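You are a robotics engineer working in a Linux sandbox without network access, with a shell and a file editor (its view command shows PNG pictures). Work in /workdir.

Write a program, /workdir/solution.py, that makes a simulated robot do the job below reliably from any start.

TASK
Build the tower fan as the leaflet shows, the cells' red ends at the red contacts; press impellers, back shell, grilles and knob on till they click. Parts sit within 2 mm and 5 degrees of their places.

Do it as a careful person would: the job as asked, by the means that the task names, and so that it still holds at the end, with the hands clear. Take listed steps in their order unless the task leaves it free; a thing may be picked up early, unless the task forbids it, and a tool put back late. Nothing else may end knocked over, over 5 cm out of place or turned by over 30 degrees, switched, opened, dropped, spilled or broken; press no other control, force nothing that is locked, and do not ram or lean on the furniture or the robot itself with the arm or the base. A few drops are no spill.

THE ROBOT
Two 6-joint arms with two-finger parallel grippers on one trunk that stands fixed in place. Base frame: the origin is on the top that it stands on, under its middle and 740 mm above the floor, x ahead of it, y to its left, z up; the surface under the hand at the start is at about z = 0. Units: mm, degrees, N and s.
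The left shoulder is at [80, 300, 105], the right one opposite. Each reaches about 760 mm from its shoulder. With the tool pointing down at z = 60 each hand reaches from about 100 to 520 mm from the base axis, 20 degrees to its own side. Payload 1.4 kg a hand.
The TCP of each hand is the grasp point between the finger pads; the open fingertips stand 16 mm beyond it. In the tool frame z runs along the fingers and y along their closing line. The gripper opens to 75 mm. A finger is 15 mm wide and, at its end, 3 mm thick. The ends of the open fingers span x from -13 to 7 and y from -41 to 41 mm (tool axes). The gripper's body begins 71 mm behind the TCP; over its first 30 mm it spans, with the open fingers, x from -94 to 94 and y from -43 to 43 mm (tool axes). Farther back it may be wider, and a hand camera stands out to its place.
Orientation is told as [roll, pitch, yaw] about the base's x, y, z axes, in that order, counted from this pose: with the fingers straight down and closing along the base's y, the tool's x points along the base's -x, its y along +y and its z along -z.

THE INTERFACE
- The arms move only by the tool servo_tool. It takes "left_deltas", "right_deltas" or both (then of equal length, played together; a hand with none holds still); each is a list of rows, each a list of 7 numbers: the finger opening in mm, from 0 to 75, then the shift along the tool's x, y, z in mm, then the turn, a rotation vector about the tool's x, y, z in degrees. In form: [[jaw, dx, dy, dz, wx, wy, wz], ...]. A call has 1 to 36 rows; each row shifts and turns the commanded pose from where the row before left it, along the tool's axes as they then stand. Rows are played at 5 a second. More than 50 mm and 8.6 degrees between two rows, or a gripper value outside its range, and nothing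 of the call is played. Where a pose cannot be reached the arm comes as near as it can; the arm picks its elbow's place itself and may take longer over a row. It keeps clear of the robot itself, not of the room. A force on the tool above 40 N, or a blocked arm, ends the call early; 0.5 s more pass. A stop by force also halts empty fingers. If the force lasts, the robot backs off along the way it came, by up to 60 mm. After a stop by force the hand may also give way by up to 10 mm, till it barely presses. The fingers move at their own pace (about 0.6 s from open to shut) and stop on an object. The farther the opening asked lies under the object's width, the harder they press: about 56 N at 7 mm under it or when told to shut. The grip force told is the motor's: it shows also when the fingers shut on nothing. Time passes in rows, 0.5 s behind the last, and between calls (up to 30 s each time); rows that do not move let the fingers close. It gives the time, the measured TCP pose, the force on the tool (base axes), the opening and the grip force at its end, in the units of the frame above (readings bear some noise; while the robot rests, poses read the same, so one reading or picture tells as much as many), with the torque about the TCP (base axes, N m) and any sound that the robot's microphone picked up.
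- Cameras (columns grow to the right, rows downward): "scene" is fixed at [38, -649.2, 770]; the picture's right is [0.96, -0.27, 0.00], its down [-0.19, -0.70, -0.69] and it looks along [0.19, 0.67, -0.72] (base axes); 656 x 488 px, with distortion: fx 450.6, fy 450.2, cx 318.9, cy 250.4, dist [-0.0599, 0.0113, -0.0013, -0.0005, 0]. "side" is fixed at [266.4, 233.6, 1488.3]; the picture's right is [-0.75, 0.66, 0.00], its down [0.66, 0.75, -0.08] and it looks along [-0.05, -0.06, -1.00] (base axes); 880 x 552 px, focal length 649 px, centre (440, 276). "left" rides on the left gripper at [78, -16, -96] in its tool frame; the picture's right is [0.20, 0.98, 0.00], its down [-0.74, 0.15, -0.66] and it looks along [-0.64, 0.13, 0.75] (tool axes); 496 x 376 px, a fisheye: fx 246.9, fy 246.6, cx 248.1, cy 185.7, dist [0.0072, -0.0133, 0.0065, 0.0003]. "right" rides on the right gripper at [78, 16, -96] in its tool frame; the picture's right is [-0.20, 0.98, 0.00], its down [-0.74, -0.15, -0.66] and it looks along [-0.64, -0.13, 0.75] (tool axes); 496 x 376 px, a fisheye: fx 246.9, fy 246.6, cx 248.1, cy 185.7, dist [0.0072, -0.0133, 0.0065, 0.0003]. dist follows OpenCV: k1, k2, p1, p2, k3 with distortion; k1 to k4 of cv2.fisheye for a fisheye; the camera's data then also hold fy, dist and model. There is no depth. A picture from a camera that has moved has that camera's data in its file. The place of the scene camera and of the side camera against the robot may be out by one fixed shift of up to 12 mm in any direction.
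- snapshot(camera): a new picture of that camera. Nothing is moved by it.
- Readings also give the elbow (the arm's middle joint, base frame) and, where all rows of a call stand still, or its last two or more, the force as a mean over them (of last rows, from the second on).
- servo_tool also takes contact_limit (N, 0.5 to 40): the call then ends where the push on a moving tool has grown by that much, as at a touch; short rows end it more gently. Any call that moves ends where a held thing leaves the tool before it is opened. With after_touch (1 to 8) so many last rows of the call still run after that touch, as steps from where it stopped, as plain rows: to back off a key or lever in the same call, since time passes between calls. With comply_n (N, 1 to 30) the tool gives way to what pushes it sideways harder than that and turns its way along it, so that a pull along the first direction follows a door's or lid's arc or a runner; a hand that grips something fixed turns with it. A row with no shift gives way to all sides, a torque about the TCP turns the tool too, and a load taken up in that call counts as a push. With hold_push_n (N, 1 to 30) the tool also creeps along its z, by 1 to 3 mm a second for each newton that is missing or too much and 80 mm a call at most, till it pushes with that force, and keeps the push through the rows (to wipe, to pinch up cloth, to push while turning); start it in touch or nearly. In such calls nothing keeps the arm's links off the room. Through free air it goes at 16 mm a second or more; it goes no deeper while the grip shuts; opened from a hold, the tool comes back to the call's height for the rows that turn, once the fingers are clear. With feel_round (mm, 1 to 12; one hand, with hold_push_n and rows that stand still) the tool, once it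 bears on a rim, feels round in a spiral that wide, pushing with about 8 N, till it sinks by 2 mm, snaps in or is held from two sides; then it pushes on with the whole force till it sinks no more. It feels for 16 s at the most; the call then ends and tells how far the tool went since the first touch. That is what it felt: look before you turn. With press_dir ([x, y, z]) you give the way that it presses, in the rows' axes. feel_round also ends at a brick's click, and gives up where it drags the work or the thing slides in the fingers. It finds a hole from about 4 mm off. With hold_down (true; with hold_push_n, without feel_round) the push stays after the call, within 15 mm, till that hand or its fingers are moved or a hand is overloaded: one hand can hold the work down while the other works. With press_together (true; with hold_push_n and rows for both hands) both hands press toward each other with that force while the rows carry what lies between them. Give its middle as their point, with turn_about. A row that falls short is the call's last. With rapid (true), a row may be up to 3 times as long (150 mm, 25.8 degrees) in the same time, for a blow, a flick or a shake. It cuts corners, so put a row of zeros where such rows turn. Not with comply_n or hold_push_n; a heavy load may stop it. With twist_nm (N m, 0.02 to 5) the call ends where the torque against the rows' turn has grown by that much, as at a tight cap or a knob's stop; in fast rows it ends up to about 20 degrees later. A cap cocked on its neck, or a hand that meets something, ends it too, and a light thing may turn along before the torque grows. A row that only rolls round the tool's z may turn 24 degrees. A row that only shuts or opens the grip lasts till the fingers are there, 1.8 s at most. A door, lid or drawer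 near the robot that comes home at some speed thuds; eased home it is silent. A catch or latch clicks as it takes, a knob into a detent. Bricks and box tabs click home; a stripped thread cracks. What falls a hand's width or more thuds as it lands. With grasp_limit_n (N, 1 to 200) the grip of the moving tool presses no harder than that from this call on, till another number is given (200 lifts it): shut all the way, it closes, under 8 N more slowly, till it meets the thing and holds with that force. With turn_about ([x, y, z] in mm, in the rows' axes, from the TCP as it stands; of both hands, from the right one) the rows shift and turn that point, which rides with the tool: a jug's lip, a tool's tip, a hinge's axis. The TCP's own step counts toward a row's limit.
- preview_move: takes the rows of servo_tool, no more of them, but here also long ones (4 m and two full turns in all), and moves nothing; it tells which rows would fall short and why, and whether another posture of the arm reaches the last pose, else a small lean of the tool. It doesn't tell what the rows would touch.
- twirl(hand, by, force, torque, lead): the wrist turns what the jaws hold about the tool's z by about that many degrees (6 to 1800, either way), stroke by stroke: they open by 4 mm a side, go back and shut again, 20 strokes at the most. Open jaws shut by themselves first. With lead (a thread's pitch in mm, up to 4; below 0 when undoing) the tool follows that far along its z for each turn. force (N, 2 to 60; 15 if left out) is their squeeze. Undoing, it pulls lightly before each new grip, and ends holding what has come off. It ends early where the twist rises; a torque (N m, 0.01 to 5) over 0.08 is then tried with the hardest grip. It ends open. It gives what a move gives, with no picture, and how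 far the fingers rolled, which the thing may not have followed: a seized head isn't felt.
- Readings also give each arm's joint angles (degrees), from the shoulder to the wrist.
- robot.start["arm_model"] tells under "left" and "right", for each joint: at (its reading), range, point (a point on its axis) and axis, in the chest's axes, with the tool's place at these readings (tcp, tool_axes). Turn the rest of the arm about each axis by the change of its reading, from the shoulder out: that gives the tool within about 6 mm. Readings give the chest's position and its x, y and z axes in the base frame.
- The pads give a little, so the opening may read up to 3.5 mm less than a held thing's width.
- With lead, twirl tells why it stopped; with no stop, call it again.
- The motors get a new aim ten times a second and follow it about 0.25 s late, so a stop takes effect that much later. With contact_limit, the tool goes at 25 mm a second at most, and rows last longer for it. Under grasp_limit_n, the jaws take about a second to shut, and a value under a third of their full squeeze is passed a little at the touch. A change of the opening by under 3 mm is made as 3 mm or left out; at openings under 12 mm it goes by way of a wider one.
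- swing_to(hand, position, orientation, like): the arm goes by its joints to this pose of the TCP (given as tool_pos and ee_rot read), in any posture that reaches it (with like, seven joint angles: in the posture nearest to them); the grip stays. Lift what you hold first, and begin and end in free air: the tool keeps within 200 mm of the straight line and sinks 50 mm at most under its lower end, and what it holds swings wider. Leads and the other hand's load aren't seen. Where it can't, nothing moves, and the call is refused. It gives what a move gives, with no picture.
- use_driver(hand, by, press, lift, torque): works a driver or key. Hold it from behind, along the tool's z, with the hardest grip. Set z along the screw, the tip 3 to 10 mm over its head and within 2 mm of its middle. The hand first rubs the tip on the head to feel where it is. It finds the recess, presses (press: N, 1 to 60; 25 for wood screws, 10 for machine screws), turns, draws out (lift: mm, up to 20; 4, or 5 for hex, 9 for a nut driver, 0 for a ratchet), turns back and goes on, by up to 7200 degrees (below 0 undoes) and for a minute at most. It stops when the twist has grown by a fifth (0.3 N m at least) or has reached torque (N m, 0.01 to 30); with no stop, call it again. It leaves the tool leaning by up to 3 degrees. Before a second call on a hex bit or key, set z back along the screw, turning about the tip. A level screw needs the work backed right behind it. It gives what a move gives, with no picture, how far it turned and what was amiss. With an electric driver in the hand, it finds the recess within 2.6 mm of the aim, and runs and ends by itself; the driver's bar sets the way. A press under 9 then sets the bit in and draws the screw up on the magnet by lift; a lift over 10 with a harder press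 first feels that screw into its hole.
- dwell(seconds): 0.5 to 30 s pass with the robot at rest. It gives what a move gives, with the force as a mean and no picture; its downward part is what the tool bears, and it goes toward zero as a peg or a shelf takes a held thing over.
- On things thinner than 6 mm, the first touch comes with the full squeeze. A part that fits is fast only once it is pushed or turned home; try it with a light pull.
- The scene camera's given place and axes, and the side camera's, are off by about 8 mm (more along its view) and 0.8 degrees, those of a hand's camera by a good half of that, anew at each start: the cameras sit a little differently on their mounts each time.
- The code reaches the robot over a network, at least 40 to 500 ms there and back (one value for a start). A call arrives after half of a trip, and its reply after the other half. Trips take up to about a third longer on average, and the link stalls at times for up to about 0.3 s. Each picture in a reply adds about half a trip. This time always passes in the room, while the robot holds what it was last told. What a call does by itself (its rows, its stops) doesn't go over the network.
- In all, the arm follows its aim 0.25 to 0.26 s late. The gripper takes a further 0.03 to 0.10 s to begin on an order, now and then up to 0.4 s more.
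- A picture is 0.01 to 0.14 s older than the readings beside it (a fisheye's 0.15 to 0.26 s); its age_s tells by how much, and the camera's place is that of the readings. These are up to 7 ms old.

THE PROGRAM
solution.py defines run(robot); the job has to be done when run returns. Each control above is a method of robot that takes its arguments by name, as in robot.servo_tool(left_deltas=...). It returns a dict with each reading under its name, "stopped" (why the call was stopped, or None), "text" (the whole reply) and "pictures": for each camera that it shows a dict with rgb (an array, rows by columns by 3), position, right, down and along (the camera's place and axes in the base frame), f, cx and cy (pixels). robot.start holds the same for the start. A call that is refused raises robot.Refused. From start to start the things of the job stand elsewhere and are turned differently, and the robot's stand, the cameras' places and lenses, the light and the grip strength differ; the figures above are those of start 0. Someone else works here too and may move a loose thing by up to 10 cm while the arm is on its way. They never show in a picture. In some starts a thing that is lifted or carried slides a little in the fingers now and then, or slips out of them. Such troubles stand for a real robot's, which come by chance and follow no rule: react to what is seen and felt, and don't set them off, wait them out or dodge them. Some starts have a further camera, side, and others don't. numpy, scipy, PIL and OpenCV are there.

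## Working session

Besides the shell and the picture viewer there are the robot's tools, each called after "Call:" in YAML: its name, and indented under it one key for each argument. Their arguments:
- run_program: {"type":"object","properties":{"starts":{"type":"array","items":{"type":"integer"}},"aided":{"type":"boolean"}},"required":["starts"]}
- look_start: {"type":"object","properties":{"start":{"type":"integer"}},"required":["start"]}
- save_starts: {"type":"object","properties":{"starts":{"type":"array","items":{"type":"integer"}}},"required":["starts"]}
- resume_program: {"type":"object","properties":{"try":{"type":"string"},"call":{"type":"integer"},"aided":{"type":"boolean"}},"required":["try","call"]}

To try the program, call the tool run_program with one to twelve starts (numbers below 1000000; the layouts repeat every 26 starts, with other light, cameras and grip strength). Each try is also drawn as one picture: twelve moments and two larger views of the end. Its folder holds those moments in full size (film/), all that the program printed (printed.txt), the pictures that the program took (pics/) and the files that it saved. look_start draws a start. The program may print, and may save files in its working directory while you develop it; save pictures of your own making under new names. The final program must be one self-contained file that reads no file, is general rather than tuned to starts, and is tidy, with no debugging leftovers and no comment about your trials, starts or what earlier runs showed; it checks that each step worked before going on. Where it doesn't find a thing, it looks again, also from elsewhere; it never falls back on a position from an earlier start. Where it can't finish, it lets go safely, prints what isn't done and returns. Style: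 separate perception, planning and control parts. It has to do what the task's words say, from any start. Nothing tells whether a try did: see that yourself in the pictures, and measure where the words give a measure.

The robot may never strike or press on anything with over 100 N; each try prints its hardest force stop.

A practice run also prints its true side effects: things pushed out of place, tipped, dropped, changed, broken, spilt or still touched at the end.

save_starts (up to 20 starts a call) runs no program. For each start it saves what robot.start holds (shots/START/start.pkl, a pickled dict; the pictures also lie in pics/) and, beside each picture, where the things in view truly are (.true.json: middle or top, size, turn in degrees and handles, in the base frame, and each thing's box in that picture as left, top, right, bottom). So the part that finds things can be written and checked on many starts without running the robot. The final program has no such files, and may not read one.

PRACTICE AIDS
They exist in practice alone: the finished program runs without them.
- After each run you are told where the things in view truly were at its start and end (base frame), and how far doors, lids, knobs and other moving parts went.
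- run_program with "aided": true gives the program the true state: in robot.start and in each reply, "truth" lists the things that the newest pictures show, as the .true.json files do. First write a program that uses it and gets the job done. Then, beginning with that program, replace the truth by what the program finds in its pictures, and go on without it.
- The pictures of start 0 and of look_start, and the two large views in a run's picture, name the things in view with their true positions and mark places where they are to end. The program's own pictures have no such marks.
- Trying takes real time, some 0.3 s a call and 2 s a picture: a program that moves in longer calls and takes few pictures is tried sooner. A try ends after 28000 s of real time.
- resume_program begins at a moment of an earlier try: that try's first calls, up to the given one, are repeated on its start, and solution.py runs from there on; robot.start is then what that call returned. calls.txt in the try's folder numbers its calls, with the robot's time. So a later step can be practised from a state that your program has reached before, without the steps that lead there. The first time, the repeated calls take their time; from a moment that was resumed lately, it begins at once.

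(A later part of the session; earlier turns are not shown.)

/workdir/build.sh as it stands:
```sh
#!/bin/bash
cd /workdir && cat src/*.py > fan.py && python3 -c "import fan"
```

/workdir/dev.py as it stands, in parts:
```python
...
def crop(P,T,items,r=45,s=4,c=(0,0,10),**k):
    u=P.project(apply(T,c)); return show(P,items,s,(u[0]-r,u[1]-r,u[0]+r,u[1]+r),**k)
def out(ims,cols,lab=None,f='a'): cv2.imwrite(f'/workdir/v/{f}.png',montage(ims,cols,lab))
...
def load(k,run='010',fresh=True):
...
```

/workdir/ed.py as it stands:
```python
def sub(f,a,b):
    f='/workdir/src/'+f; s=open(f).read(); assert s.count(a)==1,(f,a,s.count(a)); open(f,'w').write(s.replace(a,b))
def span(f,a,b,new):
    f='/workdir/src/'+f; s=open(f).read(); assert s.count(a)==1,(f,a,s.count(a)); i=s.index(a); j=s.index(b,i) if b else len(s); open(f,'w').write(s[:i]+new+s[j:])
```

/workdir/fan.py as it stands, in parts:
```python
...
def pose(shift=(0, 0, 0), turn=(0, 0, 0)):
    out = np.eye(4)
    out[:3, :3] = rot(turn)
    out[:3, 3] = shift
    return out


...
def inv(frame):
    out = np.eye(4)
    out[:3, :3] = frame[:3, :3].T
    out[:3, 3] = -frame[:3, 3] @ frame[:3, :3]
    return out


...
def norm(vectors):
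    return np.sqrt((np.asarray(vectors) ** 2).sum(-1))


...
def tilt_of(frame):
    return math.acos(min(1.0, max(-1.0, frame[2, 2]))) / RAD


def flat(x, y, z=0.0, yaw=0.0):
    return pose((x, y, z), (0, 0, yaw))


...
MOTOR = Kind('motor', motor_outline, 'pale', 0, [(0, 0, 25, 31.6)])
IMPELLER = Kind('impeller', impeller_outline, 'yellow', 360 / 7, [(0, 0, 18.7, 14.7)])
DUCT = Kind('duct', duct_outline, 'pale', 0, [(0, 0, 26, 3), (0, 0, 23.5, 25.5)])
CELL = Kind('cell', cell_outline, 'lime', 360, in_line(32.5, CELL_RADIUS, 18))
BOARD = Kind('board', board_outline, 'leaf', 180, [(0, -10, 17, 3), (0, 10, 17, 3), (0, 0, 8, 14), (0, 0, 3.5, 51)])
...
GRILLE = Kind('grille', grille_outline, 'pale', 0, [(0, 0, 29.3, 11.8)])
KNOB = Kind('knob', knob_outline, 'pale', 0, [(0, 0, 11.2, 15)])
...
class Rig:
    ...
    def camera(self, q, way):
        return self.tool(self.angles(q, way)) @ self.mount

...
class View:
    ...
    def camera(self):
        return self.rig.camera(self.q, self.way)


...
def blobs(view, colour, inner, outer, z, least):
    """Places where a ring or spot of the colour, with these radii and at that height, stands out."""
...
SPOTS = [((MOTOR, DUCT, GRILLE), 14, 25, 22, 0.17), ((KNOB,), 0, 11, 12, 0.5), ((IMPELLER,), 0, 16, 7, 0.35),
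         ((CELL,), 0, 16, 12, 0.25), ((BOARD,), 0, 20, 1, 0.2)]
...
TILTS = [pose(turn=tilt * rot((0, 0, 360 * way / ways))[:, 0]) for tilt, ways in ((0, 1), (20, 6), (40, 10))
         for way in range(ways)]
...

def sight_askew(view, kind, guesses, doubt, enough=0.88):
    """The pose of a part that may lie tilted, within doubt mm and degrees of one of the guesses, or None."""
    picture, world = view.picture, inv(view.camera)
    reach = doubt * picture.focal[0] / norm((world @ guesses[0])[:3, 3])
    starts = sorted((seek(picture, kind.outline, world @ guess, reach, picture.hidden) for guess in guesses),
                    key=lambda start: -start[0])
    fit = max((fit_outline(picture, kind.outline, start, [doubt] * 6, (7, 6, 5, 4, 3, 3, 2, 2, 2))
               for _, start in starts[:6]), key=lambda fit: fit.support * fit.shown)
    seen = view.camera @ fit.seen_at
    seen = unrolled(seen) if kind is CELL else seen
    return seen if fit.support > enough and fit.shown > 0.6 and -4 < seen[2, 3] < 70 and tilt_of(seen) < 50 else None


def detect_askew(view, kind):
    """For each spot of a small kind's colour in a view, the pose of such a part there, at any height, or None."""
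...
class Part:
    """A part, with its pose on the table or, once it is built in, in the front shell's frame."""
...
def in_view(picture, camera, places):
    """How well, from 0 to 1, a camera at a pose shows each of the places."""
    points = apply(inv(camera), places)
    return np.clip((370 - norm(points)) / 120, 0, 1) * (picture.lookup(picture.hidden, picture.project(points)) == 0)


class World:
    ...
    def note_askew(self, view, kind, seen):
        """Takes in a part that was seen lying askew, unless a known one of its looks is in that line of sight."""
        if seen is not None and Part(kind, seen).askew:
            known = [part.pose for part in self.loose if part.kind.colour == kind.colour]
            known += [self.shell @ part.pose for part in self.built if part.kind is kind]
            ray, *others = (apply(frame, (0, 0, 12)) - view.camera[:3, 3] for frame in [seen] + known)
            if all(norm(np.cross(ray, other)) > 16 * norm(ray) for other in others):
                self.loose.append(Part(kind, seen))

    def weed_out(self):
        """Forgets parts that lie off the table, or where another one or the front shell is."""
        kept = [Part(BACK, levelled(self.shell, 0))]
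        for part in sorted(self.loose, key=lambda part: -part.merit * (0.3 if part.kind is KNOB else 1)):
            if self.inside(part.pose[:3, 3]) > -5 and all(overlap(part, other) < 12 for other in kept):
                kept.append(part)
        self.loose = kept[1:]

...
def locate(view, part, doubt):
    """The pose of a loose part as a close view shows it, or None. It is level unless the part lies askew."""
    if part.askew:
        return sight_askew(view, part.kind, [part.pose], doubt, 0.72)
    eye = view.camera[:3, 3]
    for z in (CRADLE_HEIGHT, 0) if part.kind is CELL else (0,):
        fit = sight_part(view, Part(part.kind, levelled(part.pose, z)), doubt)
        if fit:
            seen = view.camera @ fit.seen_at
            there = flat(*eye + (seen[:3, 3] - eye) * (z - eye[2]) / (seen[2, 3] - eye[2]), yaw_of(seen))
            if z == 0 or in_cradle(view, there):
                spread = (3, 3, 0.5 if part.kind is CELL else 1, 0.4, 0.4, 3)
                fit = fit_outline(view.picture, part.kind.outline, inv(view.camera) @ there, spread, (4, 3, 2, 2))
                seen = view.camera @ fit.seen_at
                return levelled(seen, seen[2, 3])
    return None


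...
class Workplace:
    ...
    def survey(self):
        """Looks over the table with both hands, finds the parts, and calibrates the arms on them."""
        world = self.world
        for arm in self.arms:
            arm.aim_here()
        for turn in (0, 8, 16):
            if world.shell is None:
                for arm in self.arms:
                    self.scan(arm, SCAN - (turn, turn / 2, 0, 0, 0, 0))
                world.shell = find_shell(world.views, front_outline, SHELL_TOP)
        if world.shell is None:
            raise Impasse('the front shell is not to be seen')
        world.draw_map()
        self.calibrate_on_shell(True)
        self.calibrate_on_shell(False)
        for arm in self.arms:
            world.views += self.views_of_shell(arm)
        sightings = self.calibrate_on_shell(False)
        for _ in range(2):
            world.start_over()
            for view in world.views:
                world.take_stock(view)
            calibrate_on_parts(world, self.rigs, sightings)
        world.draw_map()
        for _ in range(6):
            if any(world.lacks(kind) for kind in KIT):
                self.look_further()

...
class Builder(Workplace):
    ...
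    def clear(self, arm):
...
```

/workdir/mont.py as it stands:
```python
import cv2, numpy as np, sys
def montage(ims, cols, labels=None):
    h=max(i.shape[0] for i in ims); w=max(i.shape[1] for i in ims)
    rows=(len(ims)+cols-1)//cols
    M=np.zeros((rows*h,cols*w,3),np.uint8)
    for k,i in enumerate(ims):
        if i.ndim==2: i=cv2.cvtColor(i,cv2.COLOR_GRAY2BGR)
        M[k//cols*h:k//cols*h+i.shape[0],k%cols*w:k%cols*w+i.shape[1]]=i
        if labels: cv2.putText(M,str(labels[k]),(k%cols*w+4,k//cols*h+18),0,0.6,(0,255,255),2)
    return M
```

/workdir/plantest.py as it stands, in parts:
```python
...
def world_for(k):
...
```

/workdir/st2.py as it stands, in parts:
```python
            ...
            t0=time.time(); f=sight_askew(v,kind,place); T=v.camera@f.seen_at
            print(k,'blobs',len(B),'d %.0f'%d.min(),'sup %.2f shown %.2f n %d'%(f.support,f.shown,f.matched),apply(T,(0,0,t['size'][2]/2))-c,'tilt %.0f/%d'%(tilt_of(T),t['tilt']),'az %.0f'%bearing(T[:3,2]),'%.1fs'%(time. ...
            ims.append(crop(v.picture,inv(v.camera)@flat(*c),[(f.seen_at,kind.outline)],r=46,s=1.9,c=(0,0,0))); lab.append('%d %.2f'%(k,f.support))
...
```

Call:
run_program:
  starts: [156,163,170,172,173,177,178,179]
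  aided: true

```text
start 156: the program ran to its end; ended at 913 s after 440 calls; force stops 0; side effects: none; picture: runs/029_start156/film.png
truly, at the start (base frame, mm): tower fan motor middle [151.0, 450.0, 20.0], turned 158.0 degrees; air duct middle [159.0, -46.0, 13.0], turned 29.0 degrees; tower fan motor middle [513.0, 507.0, 20.0], turned 20.0 degrees; air duct middle [201.0, -200.0, 13.0], turned 16.0 degrees; tower fan motor middle [252.0, 446.0, 20.0], turned 152.0 degrees; air duct middle [345.0, -344.0, 13.0], turned 18.0 degrees; red-tipped cell middle [332.0, 369.0, 17.0], turned -78.0 degrees; red-tipped cell middle [538.0, 389.0, 9.0], turned -43.0 degrees; control board middle [468.0, -158.0, 26.0], turned 75.0 degrees; impeller middle [457.0, 245.0, 7.0], turned -2.0 degrees; impeller middle [443.0, 346.0, 7.0], turned -135.0 degrees; impeller middle [314.0, 566.0, 7.0], turned 86.0 degrees; tower fan back shell middle [383.0, 138.0, 21.0], turned -89.0 degrees; speed knob middle [396.0, -222.0, 8.0], turned -150.0 degrees; inlet grille middle [341.0, -118.0, 6.0], turned 146.0 degrees; inlet grille middle [227.0, -379.0, 6.0], turned 1.0 degrees
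truly, at the end (base frame, mm): tower fan motor middle [151.0, 450.0, 20.0], turned 158.0 degrees; air duct middle [326.0, 593.0, 21.0], turned 177.0 degrees; tower fan motor middle [197.0, -112.0, 20.0], turned -39.0 degrees; air duct middle [201.0, -200.0, 13.0], turned 16.0 degrees; tower fan motor middle [252.0, 446.0, 20.0], turned 152.0 degrees; air duct middle [345.0, -344.0, 13.0], turned 18.0 degrees; red-tipped cell middle [332.0, 369.0, 17.0], turned -78.0 degrees; red-tipped cell middle [538.0, 389.0, 9.0], turned -43.0 degrees; control board middle [283.0, 18.0, 52.0], turned -28.0 degrees; impeller middle [457.0, 245.0, 7.0], turned -2.0 degrees; impeller middle [339.0, 464.0, 7.0], turned -164.0 degrees; impeller middle [314.0, 566.0, 7.0], turned 86.0 degrees; tower fan back shell middle [383.0, 138.0, 21.0], turned -89.0 degrees; speed knob middle [396.0, -222.0, 8.0], turned -150.0 degrees; inlet grille middle [116.0, 80.0, 6.0], turned 131.0 degrees; inlet grille middle [227.0, -379.0, 6.0], turned 1.0 degrees

start 163: the program ran to its end; ended at 813 s after 493 calls; force stops 0; side effects: none; picture: runs/029_start163/film.png
truly, at the start (base frame, mm): tower fan motor middle [255.0, 241.0, 20.0], turned -66.0 degrees; air duct middle [133.0, -584.0, 13.0], turned -121.0 degrees; tower fan motor middle [113.0, 69.0, 20.0], turned 88.0 degrees; air duct middle [354.0, -526.0, 13.0], turned 13.0 degrees; tower fan motor middle [469.0, 173.0, 20.0], turned -147.0 degrees; air duct middle [255.0, -648.0, 13.0], turned 129.0 degrees; red-tipped cell middle [340.0, 56.0, 9.0], turned 2.0 degrees; red-tipped cell middle [587.0, 72.0, 9.0], turned -94.0 degrees; control board middle [439.0, -510.0, 26.0], turned -5.0 degrees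; impeller middle [174.0, -14.0, 7.0], turned 134.0 degrees; impeller middle [363.0, 8.0, 7.0], turned -103.0 degrees; impeller middle [383.0, 259.0, 7.0], turned 94.0 degrees; tower fan back shell middle [417.0, -212.0, 21.0], turned -70.0 degrees; speed knob middle [214.0, -575.0, 8.0], turned 63.0 degrees; inlet grille middle [169.0, -263.0, 6.0], turned -127.0 degrees; inlet grille middle [548.0, -510.0, 6.0], turned -171.0 degrees
truly, at the end (base frame, mm): tower fan motor middle [255.0, 241.0, 20.0], turned -66.0 degrees; air duct middle [133.0, -584.0, 13.0], turned -121.0 degrees; tower fan motor middle [116.0, -1.0, 20.0], turned -124.0 degrees; air duct middle [354.0, -526.0, 13.0], turned 13.0 degrees; tower fan motor middle [469.0, 173.0, 20.0], turned -147.0 degrees; air duct middle [255.0, -648.0, 13.0], turned 129.0 degrees; red-tipped cell middle [290.0, 350.0, 9.0], turned 0.0 degrees; red-tipped cell middle [587.0, 72.0, 9.0], turned -94.0 degrees; control board middle [338.0, -462.0, 26.0], turned 16.0 degrees; impeller middle [296.0, -468.0, 7.0], turned -2.0 degrees; impeller middle [347.0, -39.0, 7.0], turned -89.0 degrees; impeller middle [382.0, 258.0, 7.0], turned 93.0 degrees; tower fan back shell middle [417.0, -212.0, 21.0], turned -70.0 degrees; speed knob middle [205.0, -573.0, 8.0], turned 51.0 degrees; inlet grille middle [169.0, -263.0, 6.0], turned -127.0 degrees; inlet grille middle [548.0, -510.0, 6.0], turned -171.0 degrees

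start 170: the program ran to its end; ended at 873 s after 461 calls; force stops 0; side effects: none; picture: runs/029_start170/film.png
truly, at the start (base frame, mm): tower fan motor middle [558.0, 338.0, 20.0], turned 74.0 degrees; air duct middle [455.0, -180.0, 13.0], turned 16.0 degrees; tower fan motor middle [97.0, 434.0, 20.0], turned 120.0 degrees; air duct middle [603.0, -266.0, 13.0], turned -63.0 degrees; tower fan motor middle [455.0, 381.0, 20.0], turned 36.0 degrees; air duct middle [253.0, -485.0, 13.0], turned 9.0 degrees; red-tipped cell middle [332.0, 273.0, 17.0], turned -114.0 degrees; red-tipped cell middle [372.0, 255.0, 17.0], turned -114.0 degrees; control board middle [381.0, -170.0, 26.0], turned 150.0 degrees; impeller middle [211.0, 12.0, 7.0], turned -92.0 degrees; impeller middle [175.0, 275.0, 7.0], turned -96.0 degrees; impeller middle [214.0, 500.0, 7.0], turned 103.0 degrees; tower fan back shell middle [414.0, 41.0, 21.0], turned 111.0 degrees; speed knob middle [402.0, -341.0, 8.0], turned 12.0 degrees; inlet grille middle [122.0, 21.0, 6.0], turned 52.0 degrees; inlet grille middle [109.0, -99.0, 6.0], turned -2.0 degrees
truly, at the end (base frame, mm): tower fan motor middle [558.0, 338.0, 20.0], turned 74.0 degrees; air duct middle [455.0, -180.0, 13.0], turned 16.0 degrees; tower fan motor middle [97.0, 434.0, 20.0], turned 120.0 degrees; air duct middle [603.0, -266.0, 13.0], turned -63.0 degrees; tower fan motor middle [210.0, 431.0, 20.0], turned -60.0 degrees; air duct middle [407.0, -350.0, 13.0], turned 81.0 degrees; red-tipped cell middle [332.0, 273.0, 17.0], turned -114.0 degrees; red-tipped cell middle [146.0, 51.0, 9.0], turned 0.0 degrees; control board middle [381.0, -170.0, 26.0], turned 150.0 degrees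; impeller middle [211.0, 12.0, 7.0], turned -92.0 degrees; impeller middle [163.0, 130.0, 7.0], turned 154.0 degrees; impeller middle [263.0, 230.0, 7.0], turned 87.0 degrees; tower fan back shell middle [414.0, 41.0, 21.0], turned 111.0 degrees; speed knob middle [402.0, -342.0, 8.0], turned 12.0 degrees; inlet grille middle [140.0, -3.0, 6.0], turned 52.0 degrees; inlet grille middle [109.0, -99.0, 6.0], turned -2.0 degrees

start 172: the program ran to its end; ended at 834 s after 478 calls; force stops 0; side effects: none; picture: runs/029_start172/film.png
truly, at the start (base frame, mm): tower fan motor middle [243.0, 491.0, 20.0], turned -40.0 degrees; air duct middle [300.0, -264.0, 13.0], turned -45.0 degrees; tower fan motor middle [-33.0, 486.0, 20.0], turned 164.0 degrees; air duct middle [367.0, 66.0, 13.0], turned 9.0 degrees; tower fan motor middle [273.0, 642.0, 20.0], turned 164.0 degrees; air duct middle [230.0, -126.0, 13.0], turned 135.0 degrees; red-tipped cell middle [233.0, 567.0, 9.0], turned 173.0 degrees; red-tipped cell middle [412.0, 537.0, 9.0], turned -49.0 degrees; control board middle [63.0, 127.0, 26.0], turned 43.0 degrees; impeller middle [301.0, 392.0, 7.0], turned -168.0 degrees; impeller middle [-68.0, 402.0, 7.0], turned -73.0 degrees; impeller middle [106.0, 594.0, 7.0], turned -94.0 degrees; tower fan back shell middle [282.0, 196.0, 21.0], turned -94.0 degrees; speed knob middle [305.0, -61.0, 8.0], turned 163.0 degrees; inlet grille middle [374.0, -127.0, 6.0], turned 109.0 degrees; inlet grille middle [125.0, -36.0, 6.0], turned -139.0 degrees
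truly, at the end (base frame, mm): tower fan motor middle [243.0, 491.0, 20.0], turned -40.0 degrees; air duct middle [300.0, -264.0, 13.0], turned -45.0 degrees; tower fan motor middle [-33.0, 486.0, 20.0], turned 164.0 degrees; air duct middle [229.0, -18.0, 13.0], turned 177.0 degrees; tower fan motor middle [370.0, 398.0, 20.0], turned 121.0 degrees; air duct middle [230.0, -126.0, 13.0], turned 135.0 degrees; red-tipped cell middle [232.0, 561.0, 9.0], turned 173.0 degrees; red-tipped cell middle [412.0, 537.0, 9.0], turned -49.0 degrees; control board middle [370.0, 255.0, 26.0], turned -180.0 degrees; impeller middle [301.0, 392.0, 7.0], turned -168.0 degrees; impeller middle [114.0, 462.0, 7.0], turned 153.0 degrees; impeller middle [243.0, 414.0, 7.0], turned -90.0 degrees; tower fan back shell middle [282.0, 196.0, 21.0], turned -94.0 degrees; speed knob middle [305.0, -61.0, 8.0], turned 163.0 degrees; inlet grille middle [374.0, -127.0, 6.0], turned 109.0 degrees; inlet grille middle [340.0, -2.0, 6.0], turned -68.0 degrees

start 173: the program ran to its end; ended at 837 s after 384 calls; force stops 0; side effects: none; picture: runs/029_start173/film.png
truly, at the start (base frame, mm): tower fan motor middle [171.0, 248.0, 20.0], turned 176.0 degrees; air duct middle [124.0, -101.0, 13.0], turned -20.0 degrees; tower fan motor middle [292.0, 320.0, 20.0], turned 102.0 degrees; air duct middle [331.0, -359.0, 13.0], turned -102.0 degrees; tower fan motor middle [145.0, 494.0, 20.0], turned 158.0 degrees; air duct middle [332.0, -265.0, 13.0], turned -93.0 degrees; red-tipped cell middle [438.0, 460.0, 9.0], turned 31.0 degrees; red-tipped cell middle [534.0, 316.0, 9.0], turned 121.0 degrees; control board middle [437.0, -358.0, 26.0], turned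 -149.0 degrees; impeller middle [189.0, 145.0, 7.0], turned 162.0 degrees; impeller middle [385.0, 359.0, 7.0], turned -128.0 degrees; impeller middle [358.0, 517.0, 7.0], turned -170.0 degrees; tower fan back shell middle [392.0, 22.0, 21.0], turned -83.0 degrees; speed knob middle [470.0, -267.0, 8.0], turned 21.0 degrees; inlet grille middle [143.0, 4.0, 6.0], turned 114.0 degrees; inlet grille middle [238.0, -294.0, 6.0], turned -44.0 degrees
truly, at the end (base frame, mm): tower fan motor middle [171.0, 248.0, 20.0], turned 176.0 degrees; air duct middle [274.0, 430.0, 13.0], turned -180.0 degrees; tower fan motor middle [292.0, 320.0, 20.0], turned 102.0 degrees; air duct middle [331.0, -359.0, 13.0], turned -102.0 degrees; tower fan motor middle [145.0, 494.0, 20.0], turned 158.0 degrees; air duct middle [332.0, -265.0, 13.0], turned -93.0 degrees; red-tipped cell middle [438.0, 460.0, 9.0], turned 31.0 degrees; red-tipped cell middle [534.0, 316.0, 9.0], turned 121.0 degrees; control board middle [437.0, -358.0, 26.0], turned -149.0 degrees; impeller middle [188.0, 146.0, 7.0], turned 161.0 degrees; impeller middle [205.0, 116.0, 7.0], turned 57.0 degrees; impeller middle [405.0, 459.0, 16.0], turned 97.0 degrees; tower fan back shell middle [392.0, 22.0, 21.0], turned -83.0 degrees; speed knob middle [470.0, -267.0, 8.0], turned 21.0 degrees; inlet grille middle [117.0, 81.0, 6.0], turned 145.0 degrees; inlet grille middle [238.0, -294.0, 6.0], turned -44.0 degrees

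start 177: the program ran to its end; ended at 850 s after 430 calls; force stops 0; side effects: none; picture: runs/029_start177/film.png
truly, at the start (base frame, mm): tower fan motor middle [372.0, 568.0, 20.0], turned -83.0 degrees; air duct middle [141.0, 136.0, 13.0], turned 160.0 degrees; tower fan motor middle [146.0, 245.0, 20.0], turned -104.0 degrees; air duct middle [264.0, -102.0, 13.0], turned 119.0 degrees; tower fan motor middle [305.0, 677.0, 20.0], turned 53.0 degrees; air duct middle [319.0, -224.0, 13.0], turned 45.0 degrees; red-tipped cell middle [308.0, 498.0, 9.0], turned -144.0 degrees; red-tipped cell middle [495.0, 507.0, 9.0], turned 164.0 degrees; control board middle [178.0, -58.0, 26.0], turned -93.0 degrees; impeller middle [294.0, 424.0, 7.0], turned 81.0 degrees; impeller middle [136.0, 372.0, 7.0], turned -46.0 degrees; impeller middle [48.0, 555.0, 7.0], turned -123.0 degrees; tower fan back shell middle [378.0, 201.0, 21.0], turned -89.0 degrees; speed knob middle [478.0, 202.0, 8.0], turned 178.0 degrees; inlet grille middle [372.0, -5.0, 6.0], turned -85.0 degrees; inlet grille middle [508.0, -153.0, 6.0], turned 11.0 degrees
truly, at the end (base frame, mm): tower fan motor middle [372.0, 568.0, 20.0], turned -83.0 degrees; air duct middle [141.0, 136.0, 13.0], turned 160.0 degrees; tower fan motor middle [152.0, 47.0, 20.0], turned 179.0 degrees; air duct middle [217.0, 429.0, 13.0], turned -68.0 degrees; tower fan motor middle [305.0, 677.0, 20.0], turned 53.0 degrees; air duct middle [319.0, -224.0, 13.0], turned 45.0 degrees; red-tipped cell middle [309.0, -73.0, 9.0], turned -174.0 degrees; red-tipped cell middle [495.0, 507.0, 9.0], turned 164.0 degrees; control board middle [178.0, -58.0, 26.0], turned -93.0 degrees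; impeller middle [382.0, 103.0, 7.0], turned -109.0 degrees; impeller middle [136.0, 372.0, 7.0], turned -46.0 degrees; impeller middle [48.0, 555.0, 7.0], turned -123.0 degrees; tower fan back shell middle [378.0, 201.0, 21.0], turned -89.0 degrees; speed knob middle [478.0, 202.0, 8.0], turned 178.0 degrees; inlet grille middle [247.0, -19.0, 6.0], turned -74.0 degrees; inlet grille middle [508.0, -153.0, 6.0], turned 11.0 degrees

start 178: the program ran to its end; ended at 829 s after 483 calls; force stops 0; side effects: none; picture: runs/029_start178/film.png
truly, at the start (base frame, mm): tower fan motor middle [601.0, 495.0, 20.0], turned 39.0 degrees; air duct middle [157.0, 249.0, 13.0], turned 78.0 degrees; tower fan motor middle [126.0, 413.0, 20.0], turned 28.0 degrees; air duct middle [357.0, -84.0, 13.0], turned -42.0 degrees; tower fan motor middle [43.0, 562.0, 20.0], turned 142.0 degrees; air duct middle [357.0, -294.0, 13.0], turned -141.0 degrees; red-tipped cell middle [354.0, 547.0, 9.0], turned -96.0 degrees; red-tipped cell middle [441.0, 391.0, 9.0], turned -17.0 degrees; control board middle [314.0, -180.0, 26.0], turned -9.0 degrees; impeller middle [229.0, 451.0, 7.0], turned 166.0 degrees; impeller middle [417.0, 537.0, 7.0], turned -114.0 degrees; impeller middle [191.0, 655.0, 7.0], turned 8.0 degrees; tower fan back shell middle [385.0, 183.0, 21.0], turned -88.0 degrees; speed knob middle [146.0, 76.0, 8.0], turned 108.0 degrees; inlet grille middle [124.0, -64.0, 6.0], turned 130.0 degrees; inlet grille middle [246.0, -242.0, 6.0], turned 92.0 degrees
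truly, at the end (base frame, mm): tower fan motor middle [601.0, 495.0, 20.0], turned 39.0 degrees; air duct middle [157.0, 249.0, 13.0], turned 78.0 degrees; tower fan motor middle [126.0, 413.0, 20.0], turned 28.0 degrees; air duct middle [390.0, -8.0, 13.0], turned -38.0 degrees; tower fan motor middle [313.0, 444.0, 20.0], turned 151.0 degrees; air duct middle [357.0, -294.0, 13.0], turned -141.0 degrees; red-tipped cell middle [354.0, 547.0, 9.0], turned -96.0 degrees; red-tipped cell middle [183.0, -14.0, 9.0], turned 73.0 degrees; control board middle [138.0, -1.0, 32.0], turned -20.0 degrees; impeller middle [226.0, 466.0, 7.0], turned 166.0 degrees; impeller middle [130.0, -46.0, 7.0], turned -11.0 degrees; impeller middle [376.0, 395.0, 7.0], turned -143.0 degrees; tower fan back shell middle [377.0, 183.0, 21.0], turned -88.0 degrees; speed knob middle [146.0, 76.0, 8.0], turned 108.0 degrees; inlet grille middle [262.0, -35.0, 6.0], turned -141.0 degrees; inlet grille middle [248.0, -242.0, 6.0], turned 89.0 degrees

start 179: the program ran to its end; ended at 1001 s after 532 calls; force stops 0; side effects: none; picture: runs/029_start179/film.png
truly, at the start (base frame, mm): tower fan motor middle [53.0, 114.0, 20.0], turned 149.0 degrees; air duct middle [371.0, -418.0, 13.0], turned 2.0 degrees; tower fan motor middle [196.0, 385.0, 20.0], turned -106.0 degrees; air duct middle [395.0, -304.0, 13.0], turned 74.0 degrees; tower fan motor middle [163.0, 99.0, 20.0], turned 157.0 degrees; air duct middle [201.0, -344.0, 13.0], turned 126.0 degrees; red-tipped cell middle [270.0, 137.0, 9.0], turned -97.0 degrees; red-tipped cell middle [525.0, 141.0, 9.0], turned 163.0 degrees; control board middle [277.0, -495.0, 26.0], turned 61.0 degrees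; impeller middle [346.0, 142.0, 7.0], turned -40.0 degrees; impeller middle [481.0, 320.0, 7.0], turned -36.0 degrees; impeller middle [494.0, 246.0, 7.0], turned 101.0 degrees; tower fan back shell middle [424.0, -58.0, 21.0], turned -78.0 degrees; speed knob middle [468.0, -360.0, 8.0], turned 64.0 degrees; inlet grille middle [143.0, -63.0, 6.0], turned 173.0 degrees; inlet grille middle [549.0, -442.0, 6.0], turned -11.0 degrees
truly, at the end (base frame, mm): tower fan motor middle [53.0, 114.0, 20.0], turned 149.0 degrees; air duct middle [371.0, -418.0, 13.0], turned 2.0 degrees; tower fan motor middle [216.0, 84.0, 25.0], turned 103.0 degrees; air duct middle [395.0, -304.0, 13.0], turned 74.0 degrees; tower fan motor middle [163.0, 99.0, 20.0], turned 157.0 degrees; air duct middle [227.0, 463.0, 13.0], turned -176.0 degrees; red-tipped cell middle [270.0, 137.0, 9.0], turned -97.0 degrees; red-tipped cell middle [525.0, 141.0, 9.0], turned 163.0 degrees; control board middle [123.0, 56.0, 26.0], turned -119.0 degrees; impeller middle [114.0, 18.0, 7.0], turned 7.0 degrees; impeller middle [257.0, 92.0, 16.0], turned -100.0 degrees; impeller middle [494.0, 246.0, 7.0], turned 101.0 degrees; tower fan back shell middle [424.0, -58.0, 21.0], turned -78.0 degrees; speed knob middle [468.0, -360.0, 8.0], turned 64.0 degrees; inlet grille middle [143.0, -64.0, 6.0], turned 173.0 degrees; inlet grille middle [549.0, -442.0, 6.0], turned -11.0 degrees
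```

```bash
cd /workdir; for d in runs/029_start*; do echo "== ${d#runs/029_}"; grep -hE "RESULT|STOP|PRINT" $d/notes.txt | sed 's/RESULT//; s/\.0,/,/g; s/\.0\]/]/g; s/ at \[[^]]*\]//; s/[()]//g; s/the //g' | cut -c1-110 | awk '/^ dropped|^ setup|crash/{printf "\n"} {printf "%s |",$0}' | sed 's/  */ /g'; echo; done
```

```text
== start156

 dropped duct on 15 [[326, 593, 21], 19] | NOT FOUND |
 dropped grille on 42 [[380, 253, 44], 0] | found ['[381.2 253.9 37.7]', 1] | OK [[116, 80, 6], 0] 56 s |
 dropped board on 25 [[283, 18, 52], 0] | NOT FOUND |
 dropped impeller on 26 [[349, 374, 24], 33] | found ['[346.0 374.6 18.4]', 31] | OK [[339, 464, 7], 0] 74 s |
 dropped motor on 12 [[161, 95, 26], 18] | found ['[155.1 92.4 7]', 19] | OK [[197, -112, 20], 0] 63 s |
== start163

 dropped grille on 25 [] | found ['[325.0 -193.3 15.9]', 34] | OK [] 51 s |
 dropped impeller on 25 [[347, -39, 7], 180] | NOT FOUND |
 dropped impeller on 15 [[231, -581, 17], 41, [347, -39, 7], 180] | found ['[228.5 -581.0 12]', 40] | OK [[296, -468, 7], 0, [347, -39, 7], 180] 55 s |
 dropped cell on 15 [[398, 291, 9], 60] | found ['[398.7 290.2 0]', 0] | OK [[290, 350, 9], 60] 59 s |
 dropped motor on 15 [[323, -439, 27], 20] | found ['[320.5 -445.2 8.1]', 21] | OK [[116, -1, 20], 0] 64 s |
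 dropped board on 15 [[335, -460, 26], 0] | found ['[336.3 -461.0 0]', 0] | OK [[338, -462, 26], 0] 37 s |
== start170

 dropped cell on 12 [[147, 65, 9], 120] | found ['[146.7 65.8 0]', 0] | OK [[147, 65, 9], 120] 34 s |
 dropped impeller on 25 [[263, 230, 7], 180] | NOT FOUND |
 dropped motor on 18 [[133, 81, 27], 21] | found ['[134.6 73.4 9]', 23] | OK [[210, 431, 20], 0] 57 s |
 dropped impeller on 18 [[174, 68, 16], 37, [263, 230, 7], 180] | found ['[174.4 63.7 9.2]', 39] | trouble there is less room round impeller than it seemed | found ['[175.2 63.4 11]', 38] | OK [[163, 130, 7], 0, [263, 230, 7], 180] 113 s |
 dropped duct on 15 [[407, -350, 13], 0] | NOT FOUND |
== start172

 dropped board on 18 [[194, 545, 33], 27] | found ['[198.0 558.8 13.5]', 29] | OK [[370, 255, 26], 0] 63 s |
 dropped duct on 18 [[267, 553, 21], 21] | found ['[263.1 557.0 10.6]', 24] | trouble duct is not where it was | found ['[263.3 556.7 12.1]', 22] | trouble duct is not where it was | found ['[263.5 557.6 11.9]', 22] | OK [[229, -18, 13], 0] 117 s |
 dropped grille on 18 [[231, 581, 18], 27] | found ['[233.5 580.7 15]', 27] | OK [[340, -2, 6], 0] 66 s |
 dropped impeller on 18 [[199, 548, 16], 33] | found ['[201.2 554.0 9.7]', 34] | OK [[114, 462, 7], 0] 58 s |
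 dropped impeller on 42 [[286, 335, 45], 0] | found ['[287.0 336.5 37.3]', 2] | OK [[243, 414, 7], 0] 60 s |
 dropped motor on 18 [[250, 586, 28], 24] | found ['[250.2 580.7 10.8]', 25] | OK [[370, 398, 20], 0] 54 s |
== start173

 dropped impeller on 25 [[204, 115, 7], 180] | NOT FOUND |
 dropped duct on 18 [[405, 446, 21], 21] | found ['[411.3 448.0 11.7]', 22] | OK [[274, 430, 13], 0] 51 s |
 dropped grille on 15 [[161, 127, 14], 17] | found ['[162.7 127.4 8]', 17] | OK [[117, 81, 6], 0] 69 s |
 dropped impeller on 18 [[205, 116, 7], 180, [405, 459, 16], 39] | NOT FOUND |
== start177

 dropped motor on 15 [[267, 451, 27], 20] | found ['[266.9 449.0 8.8]', 22] | OK [[152, 47, 20], 0] 78 s |
 dropped cell on 25 [[308, -71, 9], 18] | found ['[303.5 -67.5 0]', 0] | OK [[309, -73, 9], 34] 78 s |
 dropped grille on 42 [[387, 193, 47], 6] | found ['[382.5 196.8 42.9]', 6] | OK [[247, -19, 6], 0] 75 s |
 dropped duct on 15 [[311, 413, 21], 20] | found ['[300.6 420.0 9.3]', 26] | OK [[217, 429, 13], 0] 72 s |
 dropped impeller on 42 [[382, 103, 7], 180] | NOT FOUND |
== start178

 dropped motor on 15 [[233, 427, 26], 19] | found ['[227.2 436.9 9.4]', 19] | OK [[313, 444, 20], 0] 44 s |
 dropped grille on 18 [[405, 401, 15], 18] | found ['[402.5 405.2 10.2]', 18] | OK [[262, -35, 6], 0] 50 s |
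 dropped cell on 42 [[393, 180, 51], 0] | found ['[390.4 184.1 40.3]', 1] | trouble there is less room round cell than it seemed | found ['[390.7 174.8 29.5]', 9] | OK [[183, -14, 9], 0] 74 s |
 dropped impeller on 18 [[130, -44, 7], 180] | NOT FOUND |
 dropped impeller on 18 [[130, -44, 7], 180, [170, 15, 15], 30] | found ['[169.2 16.5 10.7]', 31] | OK [[130, -44, 7], 180, [376, 395, 7], 0] 72 s |
 setup duct duct is not where it was |
 dropped board on 12 [[241, -197, 32], 22] | found ['[244.6 -204.8 10]', 20] | OK [[138, -1, 32], 20] 47 s |
== start179

 dropped impeller on 18 [[255, 172, 15], 33] | found ['[259.1 171.1 7.9]', 32] | OK [[114, 18, 7], 0] 79 s |
 dropped motor on 18 [[225, 88, 25], 90] | NOT FOUND |
 dropped board on 15 [[123, 53, 26], 0] | found ['[121.4 53.4 0]', 0] | OK [[123, 56, 26], 0] 33 s |
 dropped duct on 12 [[113, -39, 20], 17] | found ['[116.1 -44.5 8.8]', 19] | OK [[227, 463, 13], 0] 76 s |
 setup cell left hand does not get down to its place |
 dropped impeller on 18 [[257, 92, 16], 36] | found ['[260.9 96.6 8.4]', 35] | trouble impeller is not where it was | found ['[259.7 94.9 9.4]', 36] | trouble impeller is not where it was |
 crash Traceback most recent call last: |
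```

```bash
cd /workdir && export OMP_NUM_THREADS=1; cat > st5.py <<'E'
from dev import *
import fan
ims=[];lab=[]
FITS=[]; _f=fan.fit_outline
def ff(*a,**k): r=_f(*a,**k); FITS.append(r); return r
fan.fit_outline=ff
for k,kind,c,tags in ((156,DUCT,(326,593,21),'look_further'),(173,IMPELLER,(405,459,16),'look_further'),(172,DUCT,(267,553,21),'take'),(179,IMPELLER,(257,92,16),'take')):
    rigs,V,D=load(k,'029',False); c=np.array(c,float); spot=next(s for a,*s in SPOTS if kind in a)
    V=[v for v in V if v.tag==tags and not v.load and any(kind.name in t['name'] and norm(np.subtract(t['centre'],c))<3 for t in v.truth) and in_view(v.picture,v.camera,c)>.3]
    V=sorted(V,key=lambda v:norm(v.camera[:3,3]-c))[:4] if tags!='take' else V[:4]
    for v in V:
        eye=v.camera[:3,3]; z=spot[2]; cz=eye+(c-eye)*(z-eye[2])/(c[2]-eye[2]); B=blobs(v,kind.colour,*spot); d=norm(B-cz[:2]) if len(B) else np.array([99])
        FITS.clear(); r=sight_askew(v,kind,[pose(c)@t@flat(0,0,-min(13,z),y) for t in TILTS for y in np.arange(0,kind.period or 1,17)],12,.5)
        f=max(FITS,key=lambda f:f.support*f.shown); T=v.camera@f.seen_at
        print(k,v.n,'dist %.0f blob %.0f'%(norm(eye-c),d.min()),'sup %.2f shown %.2f'%(f.support,f.shown),T[:3,3],round(tilt_of(T)))
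        ims.append(crop(v.picture,inv(v.camera)@flat(*c),[(f.seen_at,kind.outline)],r=65,s=1.35,c=(0,0,0))); lab.append('%d %.2f'%(k,f.support))
out(ims,8,lab)
E
python3 st5.py; grep -n "dropped duct on 18\|dropped duct at.*on 18" -A14 runs/029_start172/notes.txt | cut -c1-170; grep -n "dropped board" -A16 runs/029_start178/notes.txt | cut -c1-170
```

```text
156 101 dist 222 blob 8 sup 0.84 shown 1.00 [324.19 588.65  11.24] 21
156 276 dist 224 blob 10 sup 0.89 shown 1.00 [325.68 589.58   9.25] 20
156 105 dist 240 blob 7 sup 0.80 shown 1.00 [325.93 589.02   9.58] 20
156 340 dist 268 blob 9 sup 0.80 shown 1.00 [324.1  588.45  10.66] 20
173 355 dist 214 blob 2 sup 0.74 shown 1.00 [408.81 457.33  14.66] 37
173 319 dist 237 blob 6 sup 0.75 shown 1.00 [409.8  456.64  14.73] 36
173 323 dist 250 blob 4 sup 0.89 shown 1.00 [406.71 456.9   13.74] 39
172 180 dist 167 blob 14 sup 0.92 shown 1.00 [264.57 555.68  11.24] 21
172 183 dist 145 blob 71 sup 0.71 shown 1.00 [264.59 556.79  10.16] 20
172 194 dist 170 blob 14 sup 0.92 shown 1.00 [264.91 556.42  10.62] 21
172 197 dist 146 blob 67 sup 0.72 shown 1.00 [264.66 556.96  10.02] 21
179 461 dist 165 blob 8 sup 0.63 shown 1.00 [259.04  94.61   9.85] 36
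179 482 dist 188 blob 1 sup 0.64 shown 1.00 [260.18  93.66  10.51] 36
24:RESULT dropped duct at [273.1 549.7] on 18 [([267.0, 553.0, 21.0], 21)]
25-  further 4 []
26-RESULT   found [('[263.1 557.0 10.6]', 24)]
27-DUCT L [263.1 557.0 10.6] -> table [228.0 -16.0] yaw 120 300 lean 0 roll 0.00  ease 12 ck 176 t 336
28-  seen [264.6 555.7 11.2] truth [2.4 -2.8 21.0] z[-2.0, 45.0] tilt 21 yaw 163.0
29-RESULT   trouble the duct is not where it was
30-  further 4 []
31-RESULT   found [('[263.3 556.7 12.1]', 22)]
32-DUCT L [263.3 556.7 12.1] -> table [228.0 -16.0] yaw 120 300 lean 0 roll 0.00  ease 7 ck 190 t 363
33-  seen [265.0 556.4 10.6] truth [1.9 -3.5 21.0] z[-2.0, 45.0] tilt 21 yaw 163.0
34-RESULT   trouble the duct is not where it was
35-  further 4 []
36-RESULT   found [('[263.5 557.6 11.9]', 22)]
37-DUCT L [263.5 557.6 11.9] -> table [228.0 -16.0] yaw 285 300 lean 8 roll 0.00  ease 10 ck 204 t 394
38-  seen [263.7 558.1 12.6] truth [3.1 -5.2 21.0] z[-2.0, 45.0] tilt 21 yaw 163.0
91:RESULT dropped board at [246.2 -210.2] on 12 [([241.0, -197.0, 32.0], 22)]
92-  further 4 ['impeller']
93-RESULT   found [('[244.6 -204.8 10.0]', 20)]
94-BOARD R [244.6 -204.8 10.0] -> table [132.0 0.0] yaw 90 270 lean 0 roll 0.00  ease 10 ck 450 t 790
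95-  seen [244.8 -203.7 9.3] truth [-2.4 7.3 32.0] z[0.0, 65.0] tilt 22 yaw 12.0
96-  seen [244.7 -203.7 7.6] truth [-2.2 7.3 32.0] z[0.0, 65.0] tilt 22 yaw 12.0
97-  lower 2 [-0.0 -0.6 0.2] [1.1 -0.3 1.6]
98-   load 464 w 13.00 1.00 0.80 [0.5 0.1 0.4 -0.0 -0.1 1.0]
99-   load 468 w 12.80 1.00 0.80 [0.6 0.2 0.3 -0.1 -0.1 0.9]
100-  sink 3 h 9.56 10.21 [0.1 -2.3 9.6 -0.4 -0.2 0.2] [1.0 -0.3 9.1]
101-RESULT   OK [([138.0, -1.0, 32.0], 20)] 47 s
102-END t 828.80
```

View /workdir/v/a.png

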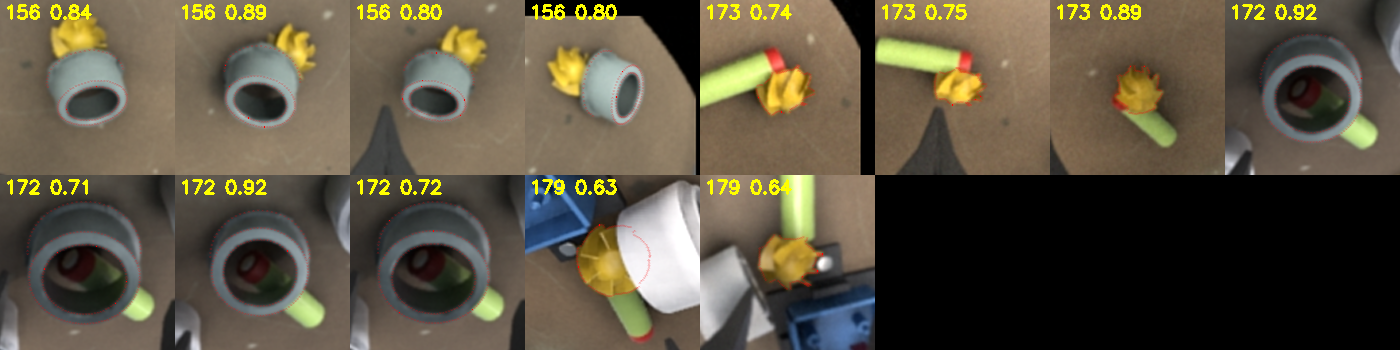

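```bash
cd /workdir && export OMP_NUM_THREADS=1; python3 - <<'E'
from ed import *
sub('g_find.py','doubt, enough=0.88):','doubt, enough=0.78):')
sub('h_world.py','return sight_askew(view, part.kind, [part.pose], doubt, 0.72)','return sight_askew(view, part.kind, [part.pose], doubt, 0.6)')
sub('h_world.py','''                self.loose.append(Part(kind, seen))

''','''                self.loose.append(Part(kind, seen))
                self.weed_out()

''')
E
./build.sh; cat > fp.py <<'E'
from plantest import *
import fan
FITS=[]; _f=fan.fit_outline
def ff(*a,**k): r=_f(*a,**k); FITS.append(r); return r
fan.fit_outline=ff
t0=time.time(); n=0
for k in range(int(sys.argv[1]),26,2):
    W,rigs=world_for(k); base=list(W.loose); o=[]
    for v in W.views[-8::2]+W.views[2:12:5]:
        n+=1
        for kind in (MOTOR,DUCT,GRILLE,KNOB,IMPELLER,CELL,BOARD):
            for seen in detect_askew(v,kind):
                W.loose=list(base); W.note_askew(v,kind,seen); f=max(FITS[-6:],key=lambda f:f.support*f.shown)
                for p in W.loose:
                    if p not in base:
                        q=min(base,key=lambda q:norm((q.pose-p.pose)[:2,3])); o.append('%s %.2f/%.2f n%d z%.0f t%.0f (%s %.0f)'%(kind.name,f.support,f.shown,f.matched,p.pose[2,3],tilt_of(p.pose),q.kind.name,norm((q.pose-p.pose)[:2,3])))
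    print(k,n,o,flush=True)
    if time.time()-t0>400: break
E
(python3 fp.py 0 > o1.txt 2>&1 &) ; timeout 570 python3 fp.py 1 > o2.txt 2>&1; sleep 20; cat o1.txt o2.txt
```

```text
0 6 []
2 12 ['motor 0.80/0.78 n32 z24 t35 (motor 97)']
4 18 ['motor 0.79/0.86 n30 z11 t35 (impeller 51)', 'motor 0.80/0.89 n32 z36 t34 (duct 129)', 'motor 0.78/0.88 n29 z19 t40 (impeller 84)', 'motor 0.85/0.96 n40 z33 t41 (impeller 66)']
6 24 []
8 30 ['motor 0.83/0.79 n38 z40 t36 (cell 85)']
10 36 ['motor 0.79/0.86 n38 z38 t37 (back shell 69)', 'motor 0.90/0.65 n28 z11 t33 (grille 131)', 'motor 0.81/0.70 n25 z9 t39 (back shell 106)']
12 42 ['motor 0.81/0.86 n34 z12 t37 (knob 71)', 'motor 0.83/0.69 n24 z11 t36 (knob 151)', 'motor 0.79/1.00 n37 z35 t34 (knob 89)', 'motor 0.79/0.81 n30 z40 t37 (knob 86)']
1 6 ['motor 0.90/0.63 n28 z7 t46 (cell 99)']
3 12 ['motor 0.78/0.82 n32 z37 t36 (back shell 145)', 'motor 0.81/0.82 n38 z38 t35 (impeller 54)']
5 18 ['motor 0.80/0.85 n32 z12 t35 (impeller 118)']
7 24 ['motor 0.85/0.75 n28 z13 t39 (impeller 157)', 'motor 0.78/0.88 n29 z13 t40 (cell 113)']
9 30 ['motor 0.86/0.82 n36 z40 t34 (board 41)', 'motor 0.86/0.82 n36 z36 t33 (back shell 62)']
11 36 ['motor 0.79/0.81 n27 z17 t31 (back shell 119)']
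13 42 ['motor 0.80/0.81 n40 z36 t39 (back shell 118)']
```

```bash
cd /workdir && ls && grep -n "def sight_askew" -A60 src/g_find.py && cat fp.py
```

```text
__pycache__
aimfit.py
best_026.py
bias.py
bk.py
bk2.py
bk3.py
build.sh
cache
cellx.py
cellx2.py
cellx3.py
cl.py
cz.py
dev.py
ed.py
endv.py
endw.py
ex.py
fan.py
fp.py
hv.py
i1.pkl
i2.pkl
ins.py
lib.py
low.py
mont.py
o1.txt
o2.txt
old
pics
plantest.py
plot.py
probe.py
probe_b.pkl
pt0.txt
pt1.txt
pt2.txt
rt.py
rt2.py
rt3.py
runs
seq.py
shells.pkl
shots
sol_askew.py
sol_dev.py
sol_survey.py
solution.py
src
src_bak_018
src_bak_019
src_bak_025
src_bak_026
st2.py
st3.py
st4.py
st5.py
start0
stops.py
stray.py
summ.sh
sv.py
t.py
t1.py
truths.py
v
why.py
z.py
159:def sight_askew(view, kind, guesses, doubt, enough=0.78):
160-    """The pose of a part that may lie tilted, within doubt mm and degrees of one of the guesses, or None."""
161-    picture, world = view.picture, inv(view.camera)
162-    reach = doubt * picture.focal[0] / norm((world @ guesses[0])[:3, 3])
163-    starts = sorted((seek(picture, kind.outline, world @ guess, reach, picture.hidden) for guess in guesses),
164-                    key=lambda start: -start[0])
165-    fit = max((fit_outline(picture, kind.outline, start, [doubt] * 6, (7, 6, 5, 4, 3, 3, 2, 2, 2))
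166-               for _, start in starts[:6]), key=lambda fit: fit.support * fit.shown)
167-    seen = view.camera @ fit.seen_at
168-    seen = unrolled(seen) if kind is CELL else seen
169-    return seen if fit.support > enough and fit.shown > 0.6 and -4 < seen[2, 3] < 70 and tilt_of(seen) < 50 else None
170-
171-
172-def detect_askew(view, kind):
173-    """For each spot of a small kind's colour in a view, the pose of such a part there, at any height, or None."""
174-    eye = view.camera[:3, 3]
175-    for spot in (spot for alike, *spot in SPOTS if kind in alike):
176-        for x, y in blobs(view, kind.colour, *spot):
177-            ray = (x, y, spot[2]) - eye
178-            guesses = [pose(eye + ray * (z - eye[2]) / ray[2]) @ tilt @ flat(0, 0, -spot[2], yaw)
179-                       for z in (22, 48) for tilt in TILTS for yaw in np.arange(0, kind.period or 1, 17)]
180-            yield sight_askew(view, kind, guesses, 12)
181-
182-
from plantest import *
import fan
FITS=[]; _f=fan.fit_outline
def ff(*a,**k): r=_f(*a,**k); FITS.append(r); return r
fan.fit_outline=ff
t0=time.time(); n=0
for k in range(int(sys.argv[1]),26,2):
    W,rigs=world_for(k); base=list(W.loose); o=[]
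    for v in W.views[-8::2]+W.views[2:12:5]:
        n+=1
        for kind in (MOTOR,DUCT,GRILLE,KNOB,IMPELLER,CELL,BOARD):
            for seen in detect_askew(v,kind):
                W.loose=list(base); W.note_askew(v,kind,seen); f=max(FITS[-6:],key=lambda f:f.support*f.shown)
                for p in W.loose:
                    if p not in base:
                        q=min(base,key=lambda q:norm((q.pose-p.pose)[:2,3])); o.append('%s %.2f/%.2f n%d z%.0f t%.0f (%s %.0f)'%(kind.name,f.support,f.shown,f.matched,p.pose[2,3],tilt_of(p.pose),q.kind.name,norm((q.pose-p.pose)[:2,3])))
    print(k,n,o,flush=True)
    if time.time()-t0>400: break
```

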